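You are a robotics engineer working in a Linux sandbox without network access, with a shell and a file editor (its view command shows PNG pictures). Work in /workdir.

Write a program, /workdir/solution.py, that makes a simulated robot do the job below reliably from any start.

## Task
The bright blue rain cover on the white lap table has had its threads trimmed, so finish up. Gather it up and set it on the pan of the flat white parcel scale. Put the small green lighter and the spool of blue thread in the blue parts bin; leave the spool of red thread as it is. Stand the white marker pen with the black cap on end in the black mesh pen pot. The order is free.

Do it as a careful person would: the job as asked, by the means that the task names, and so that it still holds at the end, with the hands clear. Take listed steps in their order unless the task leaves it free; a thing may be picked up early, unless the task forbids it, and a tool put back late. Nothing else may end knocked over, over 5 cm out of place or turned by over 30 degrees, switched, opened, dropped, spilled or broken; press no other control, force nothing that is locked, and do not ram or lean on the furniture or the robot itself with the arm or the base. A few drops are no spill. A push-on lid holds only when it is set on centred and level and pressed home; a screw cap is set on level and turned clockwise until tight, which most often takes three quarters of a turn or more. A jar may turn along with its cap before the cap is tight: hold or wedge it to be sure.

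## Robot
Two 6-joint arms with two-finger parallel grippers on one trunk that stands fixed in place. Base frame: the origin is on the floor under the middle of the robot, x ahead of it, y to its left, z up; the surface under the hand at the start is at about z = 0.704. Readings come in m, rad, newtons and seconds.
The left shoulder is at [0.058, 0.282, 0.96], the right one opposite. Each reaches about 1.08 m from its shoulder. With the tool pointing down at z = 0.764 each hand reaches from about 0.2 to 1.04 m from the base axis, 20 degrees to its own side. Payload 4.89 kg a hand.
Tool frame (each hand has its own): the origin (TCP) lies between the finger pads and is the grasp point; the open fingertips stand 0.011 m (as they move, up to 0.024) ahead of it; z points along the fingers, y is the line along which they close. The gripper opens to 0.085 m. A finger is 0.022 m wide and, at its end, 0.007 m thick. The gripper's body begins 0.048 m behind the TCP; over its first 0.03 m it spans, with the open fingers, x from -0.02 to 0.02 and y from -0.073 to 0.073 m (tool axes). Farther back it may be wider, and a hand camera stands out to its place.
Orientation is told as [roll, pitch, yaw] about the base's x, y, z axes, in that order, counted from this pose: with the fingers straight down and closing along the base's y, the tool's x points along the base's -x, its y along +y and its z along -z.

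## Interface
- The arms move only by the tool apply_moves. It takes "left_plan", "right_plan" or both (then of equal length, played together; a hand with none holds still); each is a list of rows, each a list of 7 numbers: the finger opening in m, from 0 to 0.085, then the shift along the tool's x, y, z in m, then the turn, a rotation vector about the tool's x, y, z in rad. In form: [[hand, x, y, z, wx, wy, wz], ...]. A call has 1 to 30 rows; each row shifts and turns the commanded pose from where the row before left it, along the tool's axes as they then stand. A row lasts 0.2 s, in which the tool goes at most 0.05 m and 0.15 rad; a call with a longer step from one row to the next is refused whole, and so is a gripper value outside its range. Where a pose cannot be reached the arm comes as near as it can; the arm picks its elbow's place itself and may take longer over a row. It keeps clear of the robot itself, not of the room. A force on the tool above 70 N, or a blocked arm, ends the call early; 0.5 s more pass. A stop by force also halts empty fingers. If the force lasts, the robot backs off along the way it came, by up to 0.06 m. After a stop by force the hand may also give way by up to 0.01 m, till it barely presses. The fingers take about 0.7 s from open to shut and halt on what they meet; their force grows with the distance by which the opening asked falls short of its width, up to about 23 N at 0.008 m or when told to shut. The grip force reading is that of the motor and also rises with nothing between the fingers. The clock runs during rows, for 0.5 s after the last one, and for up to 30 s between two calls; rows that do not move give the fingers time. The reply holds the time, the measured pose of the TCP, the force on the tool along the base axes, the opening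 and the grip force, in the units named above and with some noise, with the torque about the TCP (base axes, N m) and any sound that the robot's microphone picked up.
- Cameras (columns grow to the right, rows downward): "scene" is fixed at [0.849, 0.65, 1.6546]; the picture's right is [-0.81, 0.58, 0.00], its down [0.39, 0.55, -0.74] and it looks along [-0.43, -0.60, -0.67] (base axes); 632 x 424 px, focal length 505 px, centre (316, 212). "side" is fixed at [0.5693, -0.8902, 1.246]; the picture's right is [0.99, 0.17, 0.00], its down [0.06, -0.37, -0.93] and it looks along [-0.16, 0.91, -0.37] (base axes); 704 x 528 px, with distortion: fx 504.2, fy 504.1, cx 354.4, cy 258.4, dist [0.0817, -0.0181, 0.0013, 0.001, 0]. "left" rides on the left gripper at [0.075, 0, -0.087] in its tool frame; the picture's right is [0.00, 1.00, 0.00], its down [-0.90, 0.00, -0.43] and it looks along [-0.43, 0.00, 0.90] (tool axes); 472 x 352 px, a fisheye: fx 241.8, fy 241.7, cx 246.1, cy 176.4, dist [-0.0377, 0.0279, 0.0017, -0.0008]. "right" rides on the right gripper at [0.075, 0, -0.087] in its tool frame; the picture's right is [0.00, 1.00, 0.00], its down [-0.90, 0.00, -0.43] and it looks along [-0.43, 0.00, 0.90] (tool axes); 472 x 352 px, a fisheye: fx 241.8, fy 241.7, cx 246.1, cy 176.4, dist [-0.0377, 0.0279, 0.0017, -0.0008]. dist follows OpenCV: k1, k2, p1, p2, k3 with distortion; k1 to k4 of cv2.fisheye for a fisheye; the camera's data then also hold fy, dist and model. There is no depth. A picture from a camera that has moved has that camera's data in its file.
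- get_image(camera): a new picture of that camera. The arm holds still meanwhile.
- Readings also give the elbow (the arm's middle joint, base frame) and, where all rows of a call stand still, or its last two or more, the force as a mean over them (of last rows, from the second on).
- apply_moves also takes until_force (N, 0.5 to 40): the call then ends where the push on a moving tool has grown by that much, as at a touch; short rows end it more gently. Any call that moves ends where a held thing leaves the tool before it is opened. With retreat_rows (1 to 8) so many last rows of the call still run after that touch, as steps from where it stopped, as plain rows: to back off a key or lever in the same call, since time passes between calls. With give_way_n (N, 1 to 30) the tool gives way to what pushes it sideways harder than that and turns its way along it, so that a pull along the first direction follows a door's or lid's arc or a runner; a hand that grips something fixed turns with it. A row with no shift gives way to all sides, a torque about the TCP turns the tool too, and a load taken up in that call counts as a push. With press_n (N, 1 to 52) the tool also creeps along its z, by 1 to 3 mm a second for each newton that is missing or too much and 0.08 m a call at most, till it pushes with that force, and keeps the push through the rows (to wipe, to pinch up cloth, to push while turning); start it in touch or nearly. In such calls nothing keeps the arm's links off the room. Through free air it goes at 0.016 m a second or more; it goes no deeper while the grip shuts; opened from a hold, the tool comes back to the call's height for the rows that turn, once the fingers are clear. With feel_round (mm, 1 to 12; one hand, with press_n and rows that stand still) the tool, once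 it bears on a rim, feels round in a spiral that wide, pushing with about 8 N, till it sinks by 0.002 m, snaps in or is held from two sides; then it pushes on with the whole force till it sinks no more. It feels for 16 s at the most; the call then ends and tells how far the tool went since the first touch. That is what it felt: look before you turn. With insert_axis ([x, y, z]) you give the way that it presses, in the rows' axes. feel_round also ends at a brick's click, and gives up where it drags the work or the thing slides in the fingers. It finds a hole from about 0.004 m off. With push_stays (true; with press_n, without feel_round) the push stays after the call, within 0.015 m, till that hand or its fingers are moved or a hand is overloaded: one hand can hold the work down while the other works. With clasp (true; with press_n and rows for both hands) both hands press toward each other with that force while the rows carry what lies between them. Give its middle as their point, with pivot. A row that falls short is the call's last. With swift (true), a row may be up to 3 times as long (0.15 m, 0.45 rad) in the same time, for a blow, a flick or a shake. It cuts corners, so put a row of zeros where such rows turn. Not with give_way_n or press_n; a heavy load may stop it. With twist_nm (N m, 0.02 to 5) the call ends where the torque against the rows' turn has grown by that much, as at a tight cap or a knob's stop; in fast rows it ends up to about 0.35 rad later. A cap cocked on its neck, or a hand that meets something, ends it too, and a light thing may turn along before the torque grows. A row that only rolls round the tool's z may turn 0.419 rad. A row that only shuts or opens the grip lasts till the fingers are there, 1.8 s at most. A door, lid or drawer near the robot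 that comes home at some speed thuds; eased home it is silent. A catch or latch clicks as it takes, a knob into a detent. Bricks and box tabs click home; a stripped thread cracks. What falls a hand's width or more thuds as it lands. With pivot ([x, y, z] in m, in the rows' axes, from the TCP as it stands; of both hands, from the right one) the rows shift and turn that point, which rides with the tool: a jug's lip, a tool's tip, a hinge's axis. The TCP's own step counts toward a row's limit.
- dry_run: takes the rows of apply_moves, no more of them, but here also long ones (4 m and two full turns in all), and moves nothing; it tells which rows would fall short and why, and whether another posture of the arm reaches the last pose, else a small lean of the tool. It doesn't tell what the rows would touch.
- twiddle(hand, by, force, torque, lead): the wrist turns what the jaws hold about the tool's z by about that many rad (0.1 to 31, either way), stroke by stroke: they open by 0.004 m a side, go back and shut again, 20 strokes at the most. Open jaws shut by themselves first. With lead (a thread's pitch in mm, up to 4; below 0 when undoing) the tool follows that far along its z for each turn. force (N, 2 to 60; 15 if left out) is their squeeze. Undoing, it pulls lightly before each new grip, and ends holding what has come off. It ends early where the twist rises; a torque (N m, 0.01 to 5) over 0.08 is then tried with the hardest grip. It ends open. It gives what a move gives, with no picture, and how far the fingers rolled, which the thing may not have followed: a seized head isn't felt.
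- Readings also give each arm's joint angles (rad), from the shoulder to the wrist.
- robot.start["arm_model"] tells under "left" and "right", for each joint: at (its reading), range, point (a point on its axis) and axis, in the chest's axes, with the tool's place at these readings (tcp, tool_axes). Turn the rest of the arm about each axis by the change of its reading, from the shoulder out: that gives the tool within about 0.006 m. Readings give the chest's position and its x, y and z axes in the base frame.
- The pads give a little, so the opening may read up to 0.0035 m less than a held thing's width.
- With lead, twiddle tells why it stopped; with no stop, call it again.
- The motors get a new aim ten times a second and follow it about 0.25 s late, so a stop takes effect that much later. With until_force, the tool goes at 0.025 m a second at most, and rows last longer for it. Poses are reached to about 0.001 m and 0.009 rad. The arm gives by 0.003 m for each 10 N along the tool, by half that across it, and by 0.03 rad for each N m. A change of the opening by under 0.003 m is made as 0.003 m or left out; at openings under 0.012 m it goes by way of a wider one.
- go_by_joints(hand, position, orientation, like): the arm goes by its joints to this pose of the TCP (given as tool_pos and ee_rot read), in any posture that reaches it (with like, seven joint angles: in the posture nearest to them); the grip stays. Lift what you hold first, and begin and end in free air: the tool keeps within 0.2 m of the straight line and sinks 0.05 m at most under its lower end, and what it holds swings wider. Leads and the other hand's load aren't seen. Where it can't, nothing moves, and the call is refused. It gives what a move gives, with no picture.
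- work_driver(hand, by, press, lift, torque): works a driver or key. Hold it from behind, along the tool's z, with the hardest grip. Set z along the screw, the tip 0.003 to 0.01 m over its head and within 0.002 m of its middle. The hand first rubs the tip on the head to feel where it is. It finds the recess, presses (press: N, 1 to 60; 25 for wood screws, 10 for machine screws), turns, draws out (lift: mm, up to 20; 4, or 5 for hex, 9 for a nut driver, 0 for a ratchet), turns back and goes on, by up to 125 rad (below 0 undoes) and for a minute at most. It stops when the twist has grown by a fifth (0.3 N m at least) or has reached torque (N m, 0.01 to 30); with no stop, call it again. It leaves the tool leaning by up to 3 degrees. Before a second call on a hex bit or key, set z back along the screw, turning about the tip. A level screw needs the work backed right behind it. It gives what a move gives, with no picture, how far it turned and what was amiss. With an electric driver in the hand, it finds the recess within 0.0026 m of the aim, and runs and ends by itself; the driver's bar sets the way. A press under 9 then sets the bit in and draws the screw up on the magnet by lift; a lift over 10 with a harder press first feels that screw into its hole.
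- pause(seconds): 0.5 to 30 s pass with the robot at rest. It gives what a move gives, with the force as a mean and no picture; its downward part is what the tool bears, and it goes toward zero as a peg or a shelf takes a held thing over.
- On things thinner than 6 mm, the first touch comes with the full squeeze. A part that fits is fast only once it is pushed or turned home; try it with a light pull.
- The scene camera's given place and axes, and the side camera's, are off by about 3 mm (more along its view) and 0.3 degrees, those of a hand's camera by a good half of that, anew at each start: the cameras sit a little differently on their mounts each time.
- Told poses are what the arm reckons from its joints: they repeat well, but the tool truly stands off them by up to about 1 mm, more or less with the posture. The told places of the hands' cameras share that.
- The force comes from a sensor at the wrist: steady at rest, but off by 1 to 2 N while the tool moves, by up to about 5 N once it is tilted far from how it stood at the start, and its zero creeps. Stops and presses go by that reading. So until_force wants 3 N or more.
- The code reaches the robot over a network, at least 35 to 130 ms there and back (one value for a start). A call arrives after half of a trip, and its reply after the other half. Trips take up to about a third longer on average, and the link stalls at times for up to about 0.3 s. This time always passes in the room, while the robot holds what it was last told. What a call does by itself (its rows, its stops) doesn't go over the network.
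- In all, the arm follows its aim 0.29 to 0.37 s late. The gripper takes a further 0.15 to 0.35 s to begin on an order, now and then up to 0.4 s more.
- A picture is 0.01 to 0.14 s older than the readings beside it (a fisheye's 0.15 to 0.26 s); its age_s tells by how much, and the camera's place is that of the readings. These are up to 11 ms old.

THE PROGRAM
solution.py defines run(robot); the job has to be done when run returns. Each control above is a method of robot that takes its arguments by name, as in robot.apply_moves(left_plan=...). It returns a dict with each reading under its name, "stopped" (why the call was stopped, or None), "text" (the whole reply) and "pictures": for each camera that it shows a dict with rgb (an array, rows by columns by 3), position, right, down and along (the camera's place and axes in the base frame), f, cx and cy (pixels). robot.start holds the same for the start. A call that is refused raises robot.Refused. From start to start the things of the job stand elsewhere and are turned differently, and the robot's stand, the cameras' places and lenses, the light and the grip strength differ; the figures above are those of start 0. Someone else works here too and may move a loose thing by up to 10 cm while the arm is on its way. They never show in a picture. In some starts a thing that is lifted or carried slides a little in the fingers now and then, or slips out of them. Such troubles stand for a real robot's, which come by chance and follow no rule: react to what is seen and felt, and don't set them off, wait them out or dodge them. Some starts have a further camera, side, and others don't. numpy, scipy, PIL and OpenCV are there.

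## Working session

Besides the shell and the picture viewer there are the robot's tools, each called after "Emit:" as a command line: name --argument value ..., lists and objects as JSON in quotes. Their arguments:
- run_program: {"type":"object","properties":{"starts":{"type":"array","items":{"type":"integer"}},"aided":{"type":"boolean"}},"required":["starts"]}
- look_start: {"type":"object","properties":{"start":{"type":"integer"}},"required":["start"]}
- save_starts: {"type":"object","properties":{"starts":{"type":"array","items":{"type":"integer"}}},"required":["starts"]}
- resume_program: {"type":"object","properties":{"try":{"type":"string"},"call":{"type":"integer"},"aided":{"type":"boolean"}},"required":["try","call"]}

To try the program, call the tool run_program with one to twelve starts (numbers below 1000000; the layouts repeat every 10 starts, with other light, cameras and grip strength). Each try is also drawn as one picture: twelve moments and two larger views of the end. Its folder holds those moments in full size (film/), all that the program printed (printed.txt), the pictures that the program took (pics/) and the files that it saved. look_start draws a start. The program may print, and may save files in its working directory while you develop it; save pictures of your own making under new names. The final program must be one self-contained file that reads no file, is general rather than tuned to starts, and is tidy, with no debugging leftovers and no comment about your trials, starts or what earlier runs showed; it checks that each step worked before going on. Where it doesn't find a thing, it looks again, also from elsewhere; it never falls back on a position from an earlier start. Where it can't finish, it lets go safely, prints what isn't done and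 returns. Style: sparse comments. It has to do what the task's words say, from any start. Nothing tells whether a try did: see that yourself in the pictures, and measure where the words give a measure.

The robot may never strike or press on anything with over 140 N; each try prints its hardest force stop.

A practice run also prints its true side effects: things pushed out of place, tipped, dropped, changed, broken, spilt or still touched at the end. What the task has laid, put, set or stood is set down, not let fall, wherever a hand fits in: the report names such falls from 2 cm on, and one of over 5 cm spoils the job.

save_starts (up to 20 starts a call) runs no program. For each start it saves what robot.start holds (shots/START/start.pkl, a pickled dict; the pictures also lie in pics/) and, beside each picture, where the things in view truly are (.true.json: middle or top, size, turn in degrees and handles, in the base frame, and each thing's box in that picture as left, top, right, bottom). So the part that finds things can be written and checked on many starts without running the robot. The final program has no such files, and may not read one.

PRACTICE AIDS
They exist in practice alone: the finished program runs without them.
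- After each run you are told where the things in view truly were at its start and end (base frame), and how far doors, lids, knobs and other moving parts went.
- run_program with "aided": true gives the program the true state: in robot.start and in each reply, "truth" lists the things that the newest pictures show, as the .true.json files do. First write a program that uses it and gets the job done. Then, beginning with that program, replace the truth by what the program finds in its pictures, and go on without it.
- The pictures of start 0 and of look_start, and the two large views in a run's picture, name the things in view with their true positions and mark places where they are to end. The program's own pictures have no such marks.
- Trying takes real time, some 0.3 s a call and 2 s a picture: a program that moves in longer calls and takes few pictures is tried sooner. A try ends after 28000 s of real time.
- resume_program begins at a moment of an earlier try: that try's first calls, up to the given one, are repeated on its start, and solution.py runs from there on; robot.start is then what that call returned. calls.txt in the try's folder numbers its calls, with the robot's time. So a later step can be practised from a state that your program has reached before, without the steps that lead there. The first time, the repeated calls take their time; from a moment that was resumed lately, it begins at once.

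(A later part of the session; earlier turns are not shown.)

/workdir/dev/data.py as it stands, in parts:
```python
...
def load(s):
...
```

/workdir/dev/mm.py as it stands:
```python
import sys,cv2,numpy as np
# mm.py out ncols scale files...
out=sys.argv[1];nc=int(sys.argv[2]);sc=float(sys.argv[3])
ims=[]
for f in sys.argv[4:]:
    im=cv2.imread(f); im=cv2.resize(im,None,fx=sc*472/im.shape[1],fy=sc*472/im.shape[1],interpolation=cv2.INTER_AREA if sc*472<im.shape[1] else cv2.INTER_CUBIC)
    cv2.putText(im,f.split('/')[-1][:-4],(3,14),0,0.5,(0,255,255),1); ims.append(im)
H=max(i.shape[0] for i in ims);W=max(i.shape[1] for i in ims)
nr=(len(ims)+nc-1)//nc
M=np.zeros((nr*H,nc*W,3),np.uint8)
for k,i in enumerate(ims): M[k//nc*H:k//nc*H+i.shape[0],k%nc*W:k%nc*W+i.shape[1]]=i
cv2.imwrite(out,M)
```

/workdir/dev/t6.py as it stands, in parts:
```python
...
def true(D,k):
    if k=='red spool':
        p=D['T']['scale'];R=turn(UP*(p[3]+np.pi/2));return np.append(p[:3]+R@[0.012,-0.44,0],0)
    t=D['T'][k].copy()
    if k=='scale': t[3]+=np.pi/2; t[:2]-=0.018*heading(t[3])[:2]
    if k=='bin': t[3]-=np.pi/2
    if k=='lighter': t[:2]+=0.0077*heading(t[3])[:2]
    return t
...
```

Emit:
run_program --starts '[40,50,60,70,80,90,42,52,62,72]' --aided true

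```text
start 40: the program ran to its end; ended at 44 s after 16 calls; force stops 0; side effects: none; picture: runs/007_start40/film.png
truly, at the start (base frame, m): marker pen middle [0.442, -0.176, 0.709], turned -145.0 degrees; pen pot middle [0.363, -0.311, 0.749], turned 115.0 degrees; thread spool middle [0.29, 0.085, 0.721], turned 9.0 degrees; parts bin middle [0.324, 0.344, 0.762], turned 161.0 degrees; thread lighter middle [0.416, 0.15, 0.706], turned 51.0 degrees; bright blue rain cover middle [0.894, 0.033, 0.96], its own corners (two of the hem, then the upper outer ends) [[0.809, 0.119, 0.967], [0.803, -0.018, 0.959], [0.954, -0.12, 0.971], [0.999, 0.147, 0.959]], the middle of its top edge [0.983, 0.017, 0.953], 90% lying open; parcel scale pan top [0.388, -0.03, 0.718], turned -90.0 degrees; bottle cap middle [0.558, -0.458, 0.891], turned 110.0 degrees; lap table middle [0.852, -0.051, 0.931], turned -90.0 degrees; scouring sponge middle [0.968, -0.249, 0.963]; water bottle middle [0.558, -0.458, 0.799], turned 110.0 degrees; right folding leg middle [0.85, -0.283, 0.774], turned to -0.0 degrees (shut 0.0, open 96.0); mains cord middle [0.591, 0.306, 0.708]; USB connector middle [0.598, 0.422, 0.703], turned 90.0 degrees; mains plug middle [0.65, 0.085, 0.725], turned -90.0 degrees; USB charger middle [0.586, 0.545, 0.748], turned -95.0 degrees
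truly, at the end (base frame, m): marker pen middle [0.442, -0.176, 0.709], turned -145.0 degrees; pen pot middle [0.363, -0.311, 0.749], turned 115.0 degrees; thread spool middle [0.29, 0.085, 0.721], turned 9.0 degrees; parts bin middle [0.324, 0.344, 0.762], turned 161.0 degrees; thread lighter middle [0.416, 0.15, 0.706], turned 51.0 degrees; bright blue rain cover middle [0.405, -0.021, 0.739], its own corners (two of the hem, then the upper outer ends) [[0.347, 0.009, 0.725], [0.396, -0.121, 0.723], [0.466, -0.026, 0.762], [0.483, 0.018, 0.757]], the middle of its top edge [0.375, 0.033, 0.759], 37% lying open; parcel scale pan top [0.388, -0.03, 0.718], turned -90.0 degrees; parcel scale middle [0.37, -0.03, 0.709], turned -90.0 degrees; parcel scale tare button middle [0.284, -0.085, 0.719], slid to -0.0 (shut 0.0, open 0.002); mains plug middle [0.65, 0.085, 0.725], turned -90.0 degrees; mains cord middle [0.591, 0.306, 0.708]; USB connector middle [0.598, 0.422, 0.703], turned 90.0 degrees; lap table middle [0.852, -0.051, 0.931], turned -90.0 degrees; USB charger middle [0.586, 0.545, 0.748], turned -95.0 degrees; left folding leg middle [0.85, 0.183, 0.774], turned to 0.0 degrees (shut 0.0, open 96.0)
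truly, parts that move: right folding leg turns from 0 (shut) to 96 (open) degrees: -0 at the start, -0 to -0 on the way, -0 at the end; left folding leg turns from 0 (shut) to 96 (open) degrees: -0 at the start, -0 to -0 on the way, 0 at the end; parcel scale tare button slides from 0 (shut) to 2 (open) mm: -0 at the start, -0 to -0 on the way, -0 at the end
RES off=0.04 twirl=4.5 low=0.04 w=0.0035 hang 0.29 open 0.37 c [0.017, 0.009, 0.021] corners [[97, 41], [15, 89], [-50, 6], [8, -91]] top 0.773

start 50: the program ran to its end; ended at 30 s after 15 calls; force stops 0; side effects: none; picture: runs/007_start50/film.png
truly, at the start (base frame, m): marker pen middle [0.442, -0.176, 0.709], turned -145.0 degrees; pen pot middle [0.363, -0.311, 0.749], turned 115.0 degrees; thread spool middle [0.29, 0.085, 0.721], turned 9.0 degrees; parts bin middle [0.324, 0.344, 0.762], turned 161.0 degrees; thread lighter middle [0.416, 0.15, 0.706], turned 51.0 degrees; bright blue rain cover middle [0.894, 0.033, 0.96], its own corners (two of the hem, then the upper outer ends) [[0.809, 0.119, 0.967], [0.803, -0.018, 0.959], [0.954, -0.12, 0.971], [0.999, 0.147, 0.959]], the middle of its top edge [0.983, 0.017, 0.953], 90% lying open; parcel scale pan top [0.388, -0.03, 0.718], turned -90.0 degrees; bottle cap middle [0.558, -0.458, 0.891], turned 110.0 degrees; lap table middle [0.852, -0.051, 0.931], turned -90.0 degrees; mains plug middle [0.65, 0.085, 0.725], turned -90.0 degrees; mains cord middle [0.591, 0.306, 0.708]; water bottle middle [0.558, -0.458, 0.799], turned 110.0 degrees
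truly, at the end (base frame, m): marker pen middle [0.442, -0.176, 0.709], turned -145.0 degrees; pen pot middle [0.363, -0.311, 0.749], turned 115.0 degrees; thread spool middle [0.29, 0.085, 0.721], turned 9.0 degrees; parts bin middle [0.324, 0.344, 0.762], turned 161.0 degrees; thread lighter middle [0.416, 0.15, 0.706], turned 51.0 degrees; bright blue rain cover middle [0.374, -0.027, 0.735], its own corners (two of the hem, then the upper outer ends) [[0.303, 0.012, 0.726], [0.366, -0.112, 0.73], [0.385, -0.059, 0.718], [0.458, -0.006, 0.721]], the middle of its top edge [0.399, -0.06, 0.728], 43% lying open; parcel scale pan top [0.388, -0.03, 0.718], turned -90.0 degrees; parcel scale middle [0.37, -0.03, 0.709], turned -90.0 degrees; parcel scale tare button middle [0.284, -0.085, 0.719], slid to -0.0 (shut 0.0, open 0.002); mains plug middle [0.65, 0.085, 0.725], turned -90.0 degrees; mains cord middle [0.591, 0.306, 0.708]; lap table middle [0.852, -0.051, 0.931], turned -90.0 degrees
truly, parts that move: left folding leg turns from 0 (shut) to 96 (open) degrees: -0 at the start, -0 to -0 on the way, -0 at the end; right folding leg turns from 0 (shut) to 96 (open) degrees: -0 at the start, -0 to -0 on the way, -0 at the end; parcel scale tare button slides from 0 (shut) to 2 (open) mm: -0 at the start, -0 to -0 on the way, -0 at the end
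RES off=0.0 twirl=0.0 low=0.04 w=0.0017 hang 0.29 open 0.43 c [-0.014, 0.003, 0.017] corners [[79, -8], [47, 73], [-88, 34], [-22, -82]] top 0.769

start 60: the program ran to its end; ended at 45 s after 16 calls; force stops 0; side effects: none; picture: runs/007_start60/film.png
truly, at the start (base frame, m): marker pen middle [0.442, -0.176, 0.709], turned -145.0 degrees; pen pot middle [0.363, -0.311, 0.749], turned 115.0 degrees; thread spool middle [0.29, 0.085, 0.721], turned 9.0 degrees; parts bin middle [0.324, 0.344, 0.762], turned 161.0 degrees; thread lighter middle [0.416, 0.15, 0.706], turned 51.0 degrees; bright blue rain cover middle [0.894, 0.033, 0.96], its own corners (two of the hem, then the upper outer ends) [[0.809, 0.119, 0.967], [0.803, -0.018, 0.959], [0.954, -0.12, 0.971], [0.999, 0.147, 0.959]], the middle of its top edge [0.983, 0.017, 0.953], 90% lying open; parcel scale pan top [0.388, -0.03, 0.718], turned -90.0 degrees; bottle cap middle [0.558, -0.458, 0.891], turned 110.0 degrees; lap table middle [0.852, -0.051, 0.931], turned -90.0 degrees; water bottle middle [0.558, -0.458, 0.799], turned 110.0 degrees; scouring sponge middle [0.968, -0.249, 0.963]; right folding leg middle [0.85, -0.283, 0.774], turned to -0.0 degrees (shut 0.0, open 96.0)
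truly, at the end (base frame, m): marker pen middle [0.442, -0.176, 0.709], turned -145.0 degrees; pen pot middle [0.363, -0.311, 0.749], turned 115.0 degrees; thread spool middle [0.29, 0.085, 0.721], turned 9.0 degrees; parts bin middle [0.324, 0.344, 0.762], turned 161.0 degrees; thread lighter middle [0.416, 0.15, 0.706], turned 51.0 degrees; bright blue rain cover middle [0.4, -0.022, 0.741], its own corners (two of the hem, then the upper outer ends) [[0.33, -0.049, 0.732], [0.452, -0.078, 0.719], [0.392, -0.039, 0.718], [0.459, 0.024, 0.718]], the middle of its top edge [0.448, -0.017, 0.764], 37% lying open; parcel scale pan top [0.388, -0.03, 0.718], turned -90.0 degrees; parcel scale middle [0.37, -0.03, 0.709], turned -90.0 degrees; parcel scale tare button middle [0.284, -0.085, 0.719], slid to -0.0 (shut 0.0, open 0.002); mains plug middle [0.65, 0.085, 0.725], turned -90.0 degrees; lap table middle [0.852, -0.051, 0.931], turned -90.0 degrees
truly, parts that move: right folding leg turns from 0 (shut) to 96 (open) degrees: -0 at the start, -0 to -0 on the way, -0 at the end; left folding leg turns from 0 (shut) to 96 (open) degrees: -0 at the start, -0 to -0 on the way, -0 at the end; parcel scale tare button slides from 0 (shut) to 2 (open) mm: -0 at the start, -0 to -0 on the way, -0 at the end
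RES off=0.0 twirl=4.5 low=0.04 w=0.0059 hang 0.29 open 0.37 c [0.012, 0.008, 0.023] corners [[77, 81], [-25, 72], [-55, -27], [66, -54]] top 0.792

start 70: the program ran to its end; ended at 32 s after 15 calls; force stops 0; side effects: none; picture: runs/007_start70/film.png
truly, at the start (base frame, m): marker pen middle [0.442, -0.176, 0.709], turned -145.0 degrees; pen pot middle [0.363, -0.311, 0.749], turned 115.0 degrees; thread spool middle [0.29, 0.085, 0.721], turned 9.0 degrees; parts bin middle [0.324, 0.344, 0.762], turned 161.0 degrees; thread lighter middle [0.416, 0.15, 0.706], turned 51.0 degrees; bright blue rain cover middle [0.894, 0.033, 0.96], its own corners (two of the hem, then the upper outer ends) [[0.809, 0.12, 0.967], [0.803, -0.018, 0.959], [0.954, -0.12, 0.971], [0.999, 0.147, 0.959]], the middle of its top edge [0.983, 0.017, 0.953], 90% lying open; parcel scale pan top [0.388, -0.03, 0.718], turned -90.0 degrees; mains plug middle [0.65, 0.085, 0.725], turned -90.0 degrees; mains cord middle [0.591, 0.306, 0.708]; bottle cap middle [0.558, -0.458, 0.891], turned 110.0 degrees
truly, at the end (base frame, m): marker pen middle [0.442, -0.176, 0.709], turned -145.0 degrees; pen pot middle [0.363, -0.311, 0.749], turned 115.0 degrees; thread spool middle [0.29, 0.085, 0.721], turned 9.0 degrees; parts bin middle [0.324, 0.344, 0.762], turned 161.0 degrees; thread lighter middle [0.416, 0.15, 0.706], turned 51.0 degrees; bright blue rain cover middle [0.393, -0.028, 0.741], its own corners (two of the hem, then the upper outer ends) [[0.313, -0.005, 0.726], [0.376, -0.107, 0.738], [0.47, -0.096, 0.738], [0.442, -0.023, 0.718]], the middle of its top edge [0.441, -0.017, 0.786], 42% lying open; parcel scale pan top [0.388, -0.03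, 0.718], turned -90.0 degrees; parcel scale middle [0.37, -0.03, 0.709], turned -90.0 degrees; parcel scale tare button middle [0.284, -0.085, 0.719], slid to -0.0 (shut 0.0, open 0.002); mains plug middle [0.65, 0.085, 0.725], turned -90.0 degrees; lap table middle [0.852, -0.051, 0.931], turned -90.0 degrees; mains cord middle [0.591, 0.306, 0.708]
truly, parts that move: left folding leg turns from 0 (shut) to 96 (open) degrees: -0 at the start, -0 to -0 on the way, -0 at the end; right folding leg turns from 0 (shut) to 96 (open) degrees: -0 at the start, -0 to -0 on the way, -0 at the end; parcel scale tare button slides from 0 (shut) to 2 (open) mm: -0 at the start, -0 to -0 on the way, -0 at the end
RES off=0.04 twirl=0.0 low=0.04 w=0.0036 hang 0.28 open 0.42 c [0.005, 0.002, 0.023] corners [[76, -82], [71, 50], [-51, 78], [-30, -78]] top 0.802

start 80: the program ran to its end; ended at 31 s after 15 calls; force stops 0; side effects: none; picture: runs/007_start80/film.png
truly, at the start (base frame, m): marker pen middle [0.442, -0.176, 0.709], turned -145.0 degrees; pen pot middle [0.363, -0.311, 0.749], turned 115.0 degrees; thread spool middle [0.29, 0.085, 0.721], turned 9.0 degrees; parts bin middle [0.324, 0.344, 0.762], turned 161.0 degrees; thread lighter middle [0.416, 0.15, 0.706], turned 51.0 degrees; bright blue rain cover middle [0.894, 0.033, 0.96], its own corners (two of the hem, then the upper outer ends) [[0.809, 0.119, 0.967], [0.803, -0.018, 0.959], [0.954, -0.12, 0.971], [0.999, 0.147, 0.959]], the middle of its top edge [0.983, 0.017, 0.953], 90% lying open; parcel scale pan top [0.388, -0.03, 0.718], turned -90.0 degrees; bottle cap middle [0.558, -0.458, 0.891], turned 110.0 degrees; mains cord middle [0.591, 0.306, 0.708]; water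 bottle middle [0.558, -0.458, 0.799], turned 110.0 degrees; lap table middle [0.852, -0.051, 0.931], turned -90.0 degrees; mains plug middle [0.65, 0.085, 0.725], turned -90.0 degrees
truly, at the end (base frame, m): marker pen middle [0.442, -0.176, 0.709], turned -145.0 degrees; pen pot middle [0.363, -0.311, 0.749], turned 115.0 degrees; thread spool middle [0.29, 0.085, 0.721], turned 9.0 degrees; parts bin middle [0.324, 0.344, 0.762], turned 161.0 degrees; thread lighter middle [0.416, 0.15, 0.706], turned 51.0 degrees; bright blue rain cover middle [0.382, -0.028, 0.735], its own corners (two of the hem, then the upper outer ends) [[0.3, -0.001, 0.727], [0.385, -0.109, 0.724], [0.391, -0.078, 0.718], [0.463, 0.017, 0.718]], the middle of its top edge [0.426, -0.059, 0.731], 44% lying open; parcel scale pan top [0.388, -0.03, 0.718], turned -90.0 degrees; parcel scale middle [0.37, -0.03, 0.709], turned -90.0 degrees; parcel scale tare button middle [0.284, -0.085, 0.719], slid to -0.0 (shut 0.0, open 0.002); mains plug middle [0.65, 0.085, 0.725], turned -90.0 degrees; mains cord middle [0.591, 0.306, 0.708]; lap table middle [0.852, -0.051, 0.931], turned -90.0 degrees
truly, parts that move: left folding leg turns from 0 (shut) to 96 (open) degrees: -0 at the start, -0 to -0 on the way, -0 at the end; right folding leg turns from 0 (shut) to 96 (open) degrees: -0 at the start, -0 to -0 on the way, -0 at the end; parcel scale tare button slides from 0 (shut) to 2 (open) mm: -0 at the start, -0 to -0 on the way, -0 at the end
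RES off=0.0 twirl=0.0 low=0.04 w=0.0019 hang 0.33 open 0.44 c [-0.006, 0.002, 0.017] corners [[90, 13], [34, 89], [-88, 29], [-11, -79]] top 0.773

start 90: the program ran to its end; ended at 44 s after 16 calls; force stops 0; side effects: none; picture: runs/007_start90/film.png
truly, at the start (base frame, m): marker pen middle [0.442, -0.176, 0.709], turned -145.0 degrees; pen pot middle [0.363, -0.311, 0.749], turned 115.0 degrees; thread spool middle [0.29, 0.085, 0.721], turned 9.0 degrees; parts bin middle [0.324, 0.344, 0.762], turned 161.0 degrees; thread lighter middle [0.416, 0.15, 0.706], turned 51.0 degrees; bright blue rain cover middle [0.894, 0.033, 0.96], its own corners (two of the hem, then the upper outer ends) [[0.809, 0.119, 0.967], [0.803, -0.018, 0.959], [0.954, -0.12, 0.971], [0.999, 0.147, 0.959]], the middle of its top edge [0.983, 0.017, 0.953], 90% lying open; parcel scale pan top [0.388, -0.03, 0.718], turned -90.0 degrees; bottle cap middle [0.558, -0.458, 0.891], turned 110.0 degrees; lap table middle [0.852, -0.051, 0.931], turned -90.0 degrees; water bottle middle [0.558, -0.458, 0.799], turned 110.0 degrees
truly, at the end (base frame, m): marker pen middle [0.442, -0.176, 0.709], turned -145.0 degrees; pen pot middle [0.363, -0.311, 0.749], turned 115.0 degrees; thread spool middle [0.29, 0.085, 0.721], turned 9.0 degrees; parts bin middle [0.324, 0.344, 0.762], turned 161.0 degrees; thread lighter middle [0.416, 0.15, 0.706], turned 51.0 degrees; bright blue rain cover middle [0.394, -0.029, 0.743], its own corners (two of the hem, then the upper outer ends) [[0.327, -0.063, 0.734], [0.452, -0.067, 0.718], [0.39, -0.058, 0.718], [0.437, 0.041, 0.718]], the middle of its top edge [0.45, -0.013, 0.747], 38% lying open; parcel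 scale pan top [0.388, -0.03, 0.718], turned -90.0 degrees; parcel scale middle [0.37, -0.03, 0.709], turned -90.0 degrees; parcel scale tare button middle [0.284, -0.085, 0.719], slid to -0.0 (shut 0.0, open 0.002); mains plug middle [0.65, 0.085, 0.725], turned -90.0 degrees; lap table middle [0.852, -0.051, 0.931], turned -90.0 degrees
truly, parts that move: left folding leg turns from 0 (shut) to 96 (open) degrees: -0 at the start, -0 to -0 on the way, 0 at the end; right folding leg turns from 0 (shut) to 96 (open) degrees: -0 at the start, -0 to -0 on the way, -0 at the end; parcel scale tare button slides from 0 (shut) to 2 (open) mm: -0 at the start, -0 to -0 on the way, -0 at the end
RES off=0.0 twirl=4.5 low=0.06 w=0.0063 hang 0.3 open 0.38 c [0.006, 0.001, 0.025] corners [[71, 73], [-2, 92], [-61, -33], [60, -48]] top 0.793

start 42: the program ran to its end; ended at 37 s after 15 calls; force stops 0; side effects: none; picture: runs/007_start42/film.png
truly, at the start (base frame, m): marker pen middle [0.291, -0.248, 0.709], turned 121.0 degrees; pen pot middle [0.278, -0.386, 0.749], turned -44.0 degrees; thread spool middle [0.333, 0.101, 0.721], turned -167.0 degrees; parts bin middle [0.295, 0.328, 0.763], turned 53.0 degrees; thread lighter middle [0.256, 0.138, 0.706], turned -21.0 degrees; bright blue rain cover middle [0.844, -0.017, 0.96], its own corners (two of the hem, then the upper outer ends) [[0.759, 0.07, 0.967], [0.753, -0.068, 0.959], [0.904, -0.17, 0.971], [0.949, 0.097, 0.959]], the middle of its top edge [0.933, -0.033, 0.953], 90% lying open; parcel scale pan top [0.338, -0.08, 0.718], turned -90.0 degrees; bottle cap middle [0.508, -0.508, 0.891], turned 110.0 degrees; parcel scale tare button middle [0.234, -0.135, 0.719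], slid to -0.0 (shut 0.0, open 0.002); parcel scale middle [0.32, -0.08, 0.709], turned -90.0 degrees; mains cord middle [0.541, 0.256, 0.708]; water bottle middle [0.508, -0.508, 0.799], turned 110.0 degrees; thread spool middle [0.35, -0.52, 0.721], turned -90.0 degrees; USB connector middle [0.548, 0.372, 0.703], turned 91.0 degrees; USB charger middle [0.536, 0.496, 0.748], turned -95.0 degrees; white extension plug middle [0.54, 0.538, 0.73], turned -95.0 degrees
truly, at the end (base frame, m): marker pen middle [0.291, -0.248, 0.709], turned 121.0 degrees; pen pot middle [0.278, -0.386, 0.749], turned -44.0 degrees; thread spool middle [0.333, 0.101, 0.721], turned -167.0 degrees; parts bin middle [0.295, 0.328, 0.763], turned 53.0 degrees; thread lighter middle [0.256, 0.138, 0.706], turned -21.0 degrees; bright blue rain cover middle [0.339, -0.074, 0.742], its own corners (two of the hem, then the upper outer ends) [[0.273, -0.042, 0.737], [0.348, -0.14, 0.719], [0.328, -0.079, 0.718], [0.428, -0.069, 0.718]], the middle of its top edge [0.371, -0.107, 0.729], 38% lying open; parcel scale pan top [0.338, -0.08, 0.718], turned -90.0 degrees; parcel scale middle [0.32, -0.08, 0.709], turned -90.0 degrees; parcel scale tare button middle [0.234, -0.135, 0.719], slid to -0.0 (shut 0.0, open 0.002); mains cord middle [0.541, 0.256, 0.708]; mains plug middle [0.6, 0.035, 0.725], turned -90.0 degrees; USB connector middle [0.548, 0.372, 0.703], turned 91.0 degrees; USB charger middle [0.536, 0.496, 0.748], turned -95.0 degrees; white extension plug middle [0.54, 0.538, 0.73], turned -95.0 degrees; USB charger middle [0.544, 0.581, 0.748], turned -95.0 degrees; packed parcel middle [0.642, 0.458, 0.717]
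truly, parts that move: parcel scale tare button slides from 0 (shut) to 2 (open) mm: -0 at the start, -0 to -0 on the way, -0 at the end; left folding leg turns from 0 (shut) to 96 (open) degrees: -0 at the start, -0 to -0 on the way, 0 at the end
RES off=0.0 twirl=2.5 low=0.06 w=0.0019 hang 0.31 open 0.38 c [0.001, 0.006, 0.024] corners [[90, -26], [68, 66], [-61, 46], [-26, -55]] top 0.788

start 52: the program ran to its end; ended at 47 s after 16 calls; force stops 0; side effects: none; picture: runs/007_start52/film.png
truly, at the start (base frame, m): marker pen middle [0.291, -0.248, 0.709], turned 121.0 degrees; pen pot middle [0.278, -0.386, 0.749], turned -44.0 degrees; thread spool middle [0.333, 0.101, 0.721], turned -167.0 degrees; parts bin middle [0.295, 0.328, 0.763], turned 53.0 degrees; thread lighter middle [0.256, 0.138, 0.706], turned -21.0 degrees; bright blue rain cover middle [0.844, -0.017, 0.96], its own corners (two of the hem, then the upper outer ends) [[0.759, 0.07, 0.967], [0.753, -0.068, 0.959], [0.904, -0.17, 0.971], [0.949, 0.097, 0.959]], the middle of its top edge [0.933, -0.033, 0.953], 90% lying open; parcel scale pan top [0.338, -0.08, 0.718], turned -90.0 degrees; bottle cap middle [0.508, -0.508, 0.891], turned 110.0 degrees; parcel scale tare button middle [0.234, -0.135, 0.719], slid to -0.0 (shut 0.0, open 0.002); parcel scale middle [0.32, -0.08, 0.709], turned -90.0 degrees; mains cord middle [0.541, 0.256, 0.708]; water bottle middle [0.508, -0.508, 0.799], turned 110.0 degrees; thread spool middle [0.35, -0.52, 0.721], turned -90.0 degrees; USB connector middle [0.548, 0.372, 0.703], turned 91.0 degrees; USB charger middle [0.536, 0.496, 0.748], turned -95.0 degrees; white extension plug middle [0.54, 0.538, 0.73],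 turned -95.0 degrees
truly, at the end (base frame, m): marker pen middle [0.291, -0.248, 0.709], turned 121.0 degrees; pen pot middle [0.278, -0.386, 0.749], turned -44.0 degrees; thread spool middle [0.333, 0.101, 0.721], turned -167.0 degrees; parts bin middle [0.295, 0.328, 0.763], turned 53.0 degrees; thread lighter middle [0.256, 0.138, 0.706], turned -21.0 degrees; bright blue rain cover middle [0.343, -0.081, 0.741], its own corners (two of the hem, then the upper outer ends) [[0.26, -0.092, 0.735], [0.374, -0.169, 0.727], [0.404, -0.102, 0.733], [0.42, -0.059, 0.751]], the middle of its top edge [0.325, -0.025, 0.776], 38% lying open; parcel scale pan top [0.338, -0.08, 0.718], turned -90.0 degrees; parcel scale middle [0.32, -0.08, 0.709], turned -90.0 degrees; parcel scale tare button middle [0.234, -0.135, 0.719], slid to -0.0 (shut 0.0, open 0.002); mains cord middle [0.541, 0.256, 0.708]; mains plug middle [0.6, 0.035, 0.725], turned -90.0 degrees; USB connector middle [0.548, 0.372, 0.703], turned 91.0 degrees; USB charger middle [0.536, 0.496, 0.748], turned -95.0 degrees; white extension plug middle [0.54, 0.538, 0.73], turned -95.0 degrees; USB charger middle [0.544, 0.581, 0.748], turned -95.0 degrees; packed parcel middle [0.642, 0.458, 0.717]
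truly, parts that move: parcel scale tare button slides from 0 (shut) to 2 (open) mm: -0 at the start, -0 to -0 on the way, -0 at the end; left folding leg turns from 0 (shut) to 96 (open) degrees: -0 at the start, -0 to -0 on the way, -0 at the end; right folding leg turns from 0 (shut) to 96 (open) degrees: -0 at the start, -0 to -0 on the way, -0 at the end
RES off=0.04 twirl=4.5 low=0.04 w=0.0029 hang 0.28 open 0.38 c [0.005, -0.001, 0.023] corners [[81, 35], [-15, 72], [-74, -28], [36, -89]] top 0.789

start 62: the program ran to its end; ended at 40 s after 15 calls; force stops 0; side effects: none; picture: runs/007_start62/film.png
truly, at the start (base frame, m): marker pen middle [0.291, -0.248, 0.709], turned 121.0 degrees; pen pot middle [0.278, -0.386, 0.749], turned -44.0 degrees; thread spool middle [0.333, 0.101, 0.721], turned -167.0 degrees; parts bin middle [0.295, 0.328, 0.763], turned 53.0 degrees; thread lighter middle [0.256, 0.138, 0.706], turned -21.0 degrees; bright blue rain cover middle [0.844, -0.017, 0.96], its own corners (two of the hem, then the upper outer ends) [[0.759, 0.07, 0.967], [0.753, -0.068, 0.959], [0.904, -0.17, 0.971], [0.949, 0.097, 0.959]], the middle of its top edge [0.933, -0.033, 0.953], 90% lying open; parcel scale pan top [0.338, -0.08, 0.718], turned -90.0 degrees; bottle cap middle [0.508, -0.508, 0.891], turned 110.0 degrees; parcel scale tare button middle [0.234, -0.135, 0.719], slid to -0.0 (shut 0.0, open 0.002); parcel scale middle [0.32, -0.08, 0.709], turned -90.0 degrees; mains cord middle [0.541, 0.256, 0.708]; water bottle middle [0.508, -0.508, 0.799], turned 110.0 degrees; thread spool middle [0.35, -0.52, 0.721], turned -90.0 degrees; USB connector middle [0.548, 0.372, 0.703], turned 91.0 degrees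; USB charger middle [0.536, 0.496, 0.748], turned -95.0 degrees; white extension plug middle [0.54, 0.538, 0.73], turned -95.0 degrees
truly, at the end (base frame, m): marker pen middle [0.291, -0.248, 0.709], turned 121.0 degrees; pen pot middle [0.278, -0.386, 0.749], turned -44.0 degrees; thread spool middle [0.333, 0.101, 0.721], turned -167.0 degrees; parts bin middle [0.295, 0.328, 0.763], turned 53.0 degrees; thread lighter middle [0.256, 0.138, 0.706], turned -21.0 degrees; bright blue rain cover middle [0.332, -0.087, 0.739], its own corners (two of the hem, then the upper outer ends) [[0.272, -0.025, 0.724], [0.282, -0.16, 0.743], [0.301, -0.067, 0.718], [0.39, -0.106, 0.718]], the middle of its top edge [0.368, -0.096, 0.764], 40% lying open; parcel scale pan top [0.338, -0.08, 0.718], turned -90.0 degrees; parcel scale middle [0.32, -0.08, 0.709], turned -90.0 degrees; parcel scale tare button middle [0.234, -0.135, 0.719], slid to -0.0 (shut 0.0, open 0.002); mains cord middle [0.541, 0.256, 0.708]; USB connector middle [0.548, 0.372, 0.703], turned 91.0 degrees; mains plug middle [0.6, 0.035, 0.725], turned -90.0 degrees; USB charger middle [0.536, 0.496, 0.748], turned -95.0 degrees; white extension plug middle [0.54, 0.538, 0.73], turned -95.0 degrees; USB charger middle [0.544, 0.581, 0.748], turned -95.0 degrees; packed parcel middle [0.642, 0.458, 0.717]
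truly, parts that move: parcel scale tare button slides from 0 (shut) to 2 (open) mm: -0 at the start, -0 to -0 on the way, -0 at the end; left folding leg turns from 0 (shut) to 96 (open) degrees: -0 at the start, -0 to -0 on the way, 0 at the end; right folding leg turns from 0 (shut) to 96 (open) degrees: -0 at the start, -0 to -0 on the way, -0 at the end
RES off=0.02 twirl=2.5 low=0.04 w=0.002 hang 0.26 open 0.4 c [-0.006, -0.007, 0.021] corners [[79, -20], [15, 72], [-86, 18], [-42, -86]] top 0.783

start 72: the program ran to its end; ended at 43 s after 16 calls; force stops 0; side effects: none; picture: runs/007_start72/film.png
truly, at the start (base frame, m): marker pen middle [0.291, -0.248, 0.709], turned 121.0 degrees; pen pot middle [0.278, -0.386, 0.749], turned -44.0 degrees; thread spool middle [0.333, 0.101, 0.721], turned -167.0 degrees; parts bin middle [0.295, 0.328, 0.763], turned 53.0 degrees; thread lighter middle [0.256, 0.138, 0.706], turned -21.0 degrees; bright blue rain cover middle [0.844, -0.017, 0.96], its own corners (two of the hem, then the upper outer ends) [[0.759, 0.07, 0.967], [0.753, -0.068, 0.959], [0.904, -0.17, 0.971], [0.949, 0.097, 0.959]], the middle of its top edge [0.933, -0.033, 0.953], 90% lying open; parcel scale pan top [0.338, -0.08, 0.718], turned -90.0 degrees; bottle cap middle [0.508, -0.508, 0.891], turned 110.0 degrees; parcel scale tare button middle [0.234, -0.135, 0.719], slid to -0.0 (shut 0.0, open 0.002); parcel scale middle [0.32, -0.08, 0.709], turned -90.0 degrees; mains cord middle [0.541, 0.256, 0.708]; water bottle middle [0.508, -0.508, 0.799], turned 110.0 degrees; thread spool middle [0.35, -0.52, 0.721], turned -90.0 degrees; USB connector middle [0.548, 0.372, 0.703], turned 91.0 degrees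; USB charger middle [0.536, 0.496, 0.748], turned -95.0 degrees; white extension plug middle [0.54, 0.538, 0.73], turned -95.0 degrees
truly, at the end (base frame, m): marker pen middle [0.291, -0.248, 0.709], turned 121.0 degrees; pen pot middle [0.278, -0.386, 0.749], turned -44.0 degrees; thread spool middle [0.333, 0.101, 0.721], turned -167.0 degrees; parts bin middle [0.295, 0.328, 0.763], turned 53.0 degrees; thread lighter middle [0.256, 0.138, 0.706], turned -21.0 degrees; bright blue rain cover middle [0.348, -0.073, 0.739], its own corners (two of the hem, then the upper outer ends) [[0.285, -0.11, 0.737], [0.402, -0.123, 0.718], [0.321, -0.052, 0.718], [0.402, 0.0, 0.719]], the middle of its top edge [0.395, -0.055, 0.73], 40% lying open; parcel scale pan top [0.338, -0.08, 0.718], turned -90.0 degrees; parcel scale middle [0.32, -0.08, 0.709], turned -90.0 degrees; parcel scale tare button middle [0.234, -0.135, 0.719], slid to -0.0 (shut 0.0, open 0.002); mains cord middle [0.541, 0.256, 0.708]; mains plug middle [0.6, 0.035, 0.725], turned -90.0 degrees; USB connector middle [0.548, 0.372, 0.703], turned 91.0 degrees; USB charger middle [0.536, 0.496, 0.748], turned -95.0 degrees; white extension plug middle [0.54, 0.538, 0.73], turned -95.0 degrees; USB charger middle [0.544, 0.581, 0.748], turned -95.0 degrees; packed parcel middle [0.642, 0.458, 0.717]
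truly, parts that move: parcel scale tare button slides from 0 (shut) to 2 (open) mm: -0 at the start, -0 to -0 on the way, -0 at the end; left folding leg turns from 0 (shut) to 96 (open) degrees: -0 at the start, -0 to -0 on the way, 0 at the end
RES off=0.0 twirl=4.5 low=0.04 w=0.002 hang 0.3 open 0.4 c [0.01, 0.007, 0.021] corners [[82, 76], [5, 95], [-53, -30], [55, -61]] top 0.781
```

```bash
cd /workdir; ls runs/007_start40/pics; for s in 40 50 60 70 80 90 42 52 62 72; do cp $(ls runs/007_start$s/pics/*right.png | tail -1) /tmp/c$s.png; done; python3 dev/mm.py dev/m1.png 5 0.6 /tmp/c{40,50,60,70,80,90,42,52,62,72}.png
python3 - <<'E'
import json,glob
for s in range(10):
    T={}
    for f in glob.glob(f'shots/{s}/pics/*.true.json')+glob.glob(f'shots/{s+10}/pics/*.true.json'):
        J=json.load(open(f)); J=J if isinstance(J,list) else J.get('things',J)
        for t in J:
            c=t.get('centre',t.get('top')); T[(t['name'],round(c[1],1) if 'spool' in t['name'] else 0)]=(round(c[0],2),round(c[1],2),t.get('yaw'))
    print(s,'; '.join(f"{k[0].split()[-1]} {v[0]},{v[1]}"+(f",{v[2]:.0f}" if k[0] in('marker pen','parts bin','thread lighter') else '') for k,v in sorted(T.items()) if k[0] in('marker pen','pen pot','thread spool','parts bin','thread lighter','parcel scale pan','bottle cap','lap table')))
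E
```

```text
000_left.json
000_left.png
000_right.json
000_right.png
000_scene.json
000_scene.png
000_side.json
000_side.png
013_scene.json
013_scene.png
021_right.json
021_right.png
0 cap 0.56,-0.46; table 0.85,-0.05; pen 0.44,-0.18,-145; pan 0.39,-0.03; bin 0.32,0.34,161; pot 0.36,-0.31; lighter 0.42,0.15,51; spool 0.29,0.09
1 cap 0.56,-0.46; table 0.85,-0.05; pen 0.38,-0.3,-108; pan 0.39,-0.03; bin 0.33,0.39,6; pot 0.27,-0.41; lighter 0.3,0.17,90; spool 0.49,0.33
2 cap 0.51,-0.51; pen 0.29,-0.25,121; pan 0.34,-0.08; bin 0.29,0.33,53; pot 0.28,-0.39; lighter 0.26,0.14,-21; spool 0.35,-0.52; spool 0.33,0.1
3 cap 0.56,-0.46; table 0.85,-0.05; pen 0.45,-0.17,-8; pan 0.39,-0.03; bin 0.34,0.39,-61; pot 0.31,-0.48; lighter 0.3,0.19,160; spool 0.45,0.21
4 cap 0.35,-0.36; table 0.85,-0.28; pen 0.36,-0.06,-100; pan 0.54,0.06; bin 0.87,0.34,-38; pot 0.36,-0.22; lighter 0.69,0.25,-152; spool 0.68,0.37
5 cap 0.35,-0.36; table 0.85,-0.28; pen 0.32,-0.01,54; pan 0.54,0.06; bin 0.82,0.4,158; pot 0.35,-0.13; lighter 0.56,0.27,72; spool 0.61,0.33
6 cap 0.51,-0.51; table 0.8,-0.1; pen 0.33,-0.24,-15; pan 0.34,-0.08; bin 0.33,0.39,65; pot 0.28,-0.34; lighter 0.37,0.21,133; spool 0.37,0.07
7 cap 0.42,-0.36; table 0.92,-0.28; pen 0.28,-0.14,76; pan 0.61,0.06; bin 0.93,0.4,169; pot 0.48,-0.15; lighter 0.81,0.12,45; spool 0.3,-0.26; spool 0.75,0.35
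8 cap 0.35,-0.44; table 0.85,-0.36; pen 0.38,-0.22,127; pan 0.54,-0.01; bin 0.86,0.28,-3; pot 0.27,-0.11; lighter 0.57,0.19,-14; spool 0.69,0.02
9 cap 0.35,-0.36; table 0.85,-0.28; pen 0.34,-0.09,-134; pan 0.54,0.06; bin 0.8,0.35,-139; pot 0.23,-0.11; lighter 0.65,0.28,-76; spool 0.65,0.15
```

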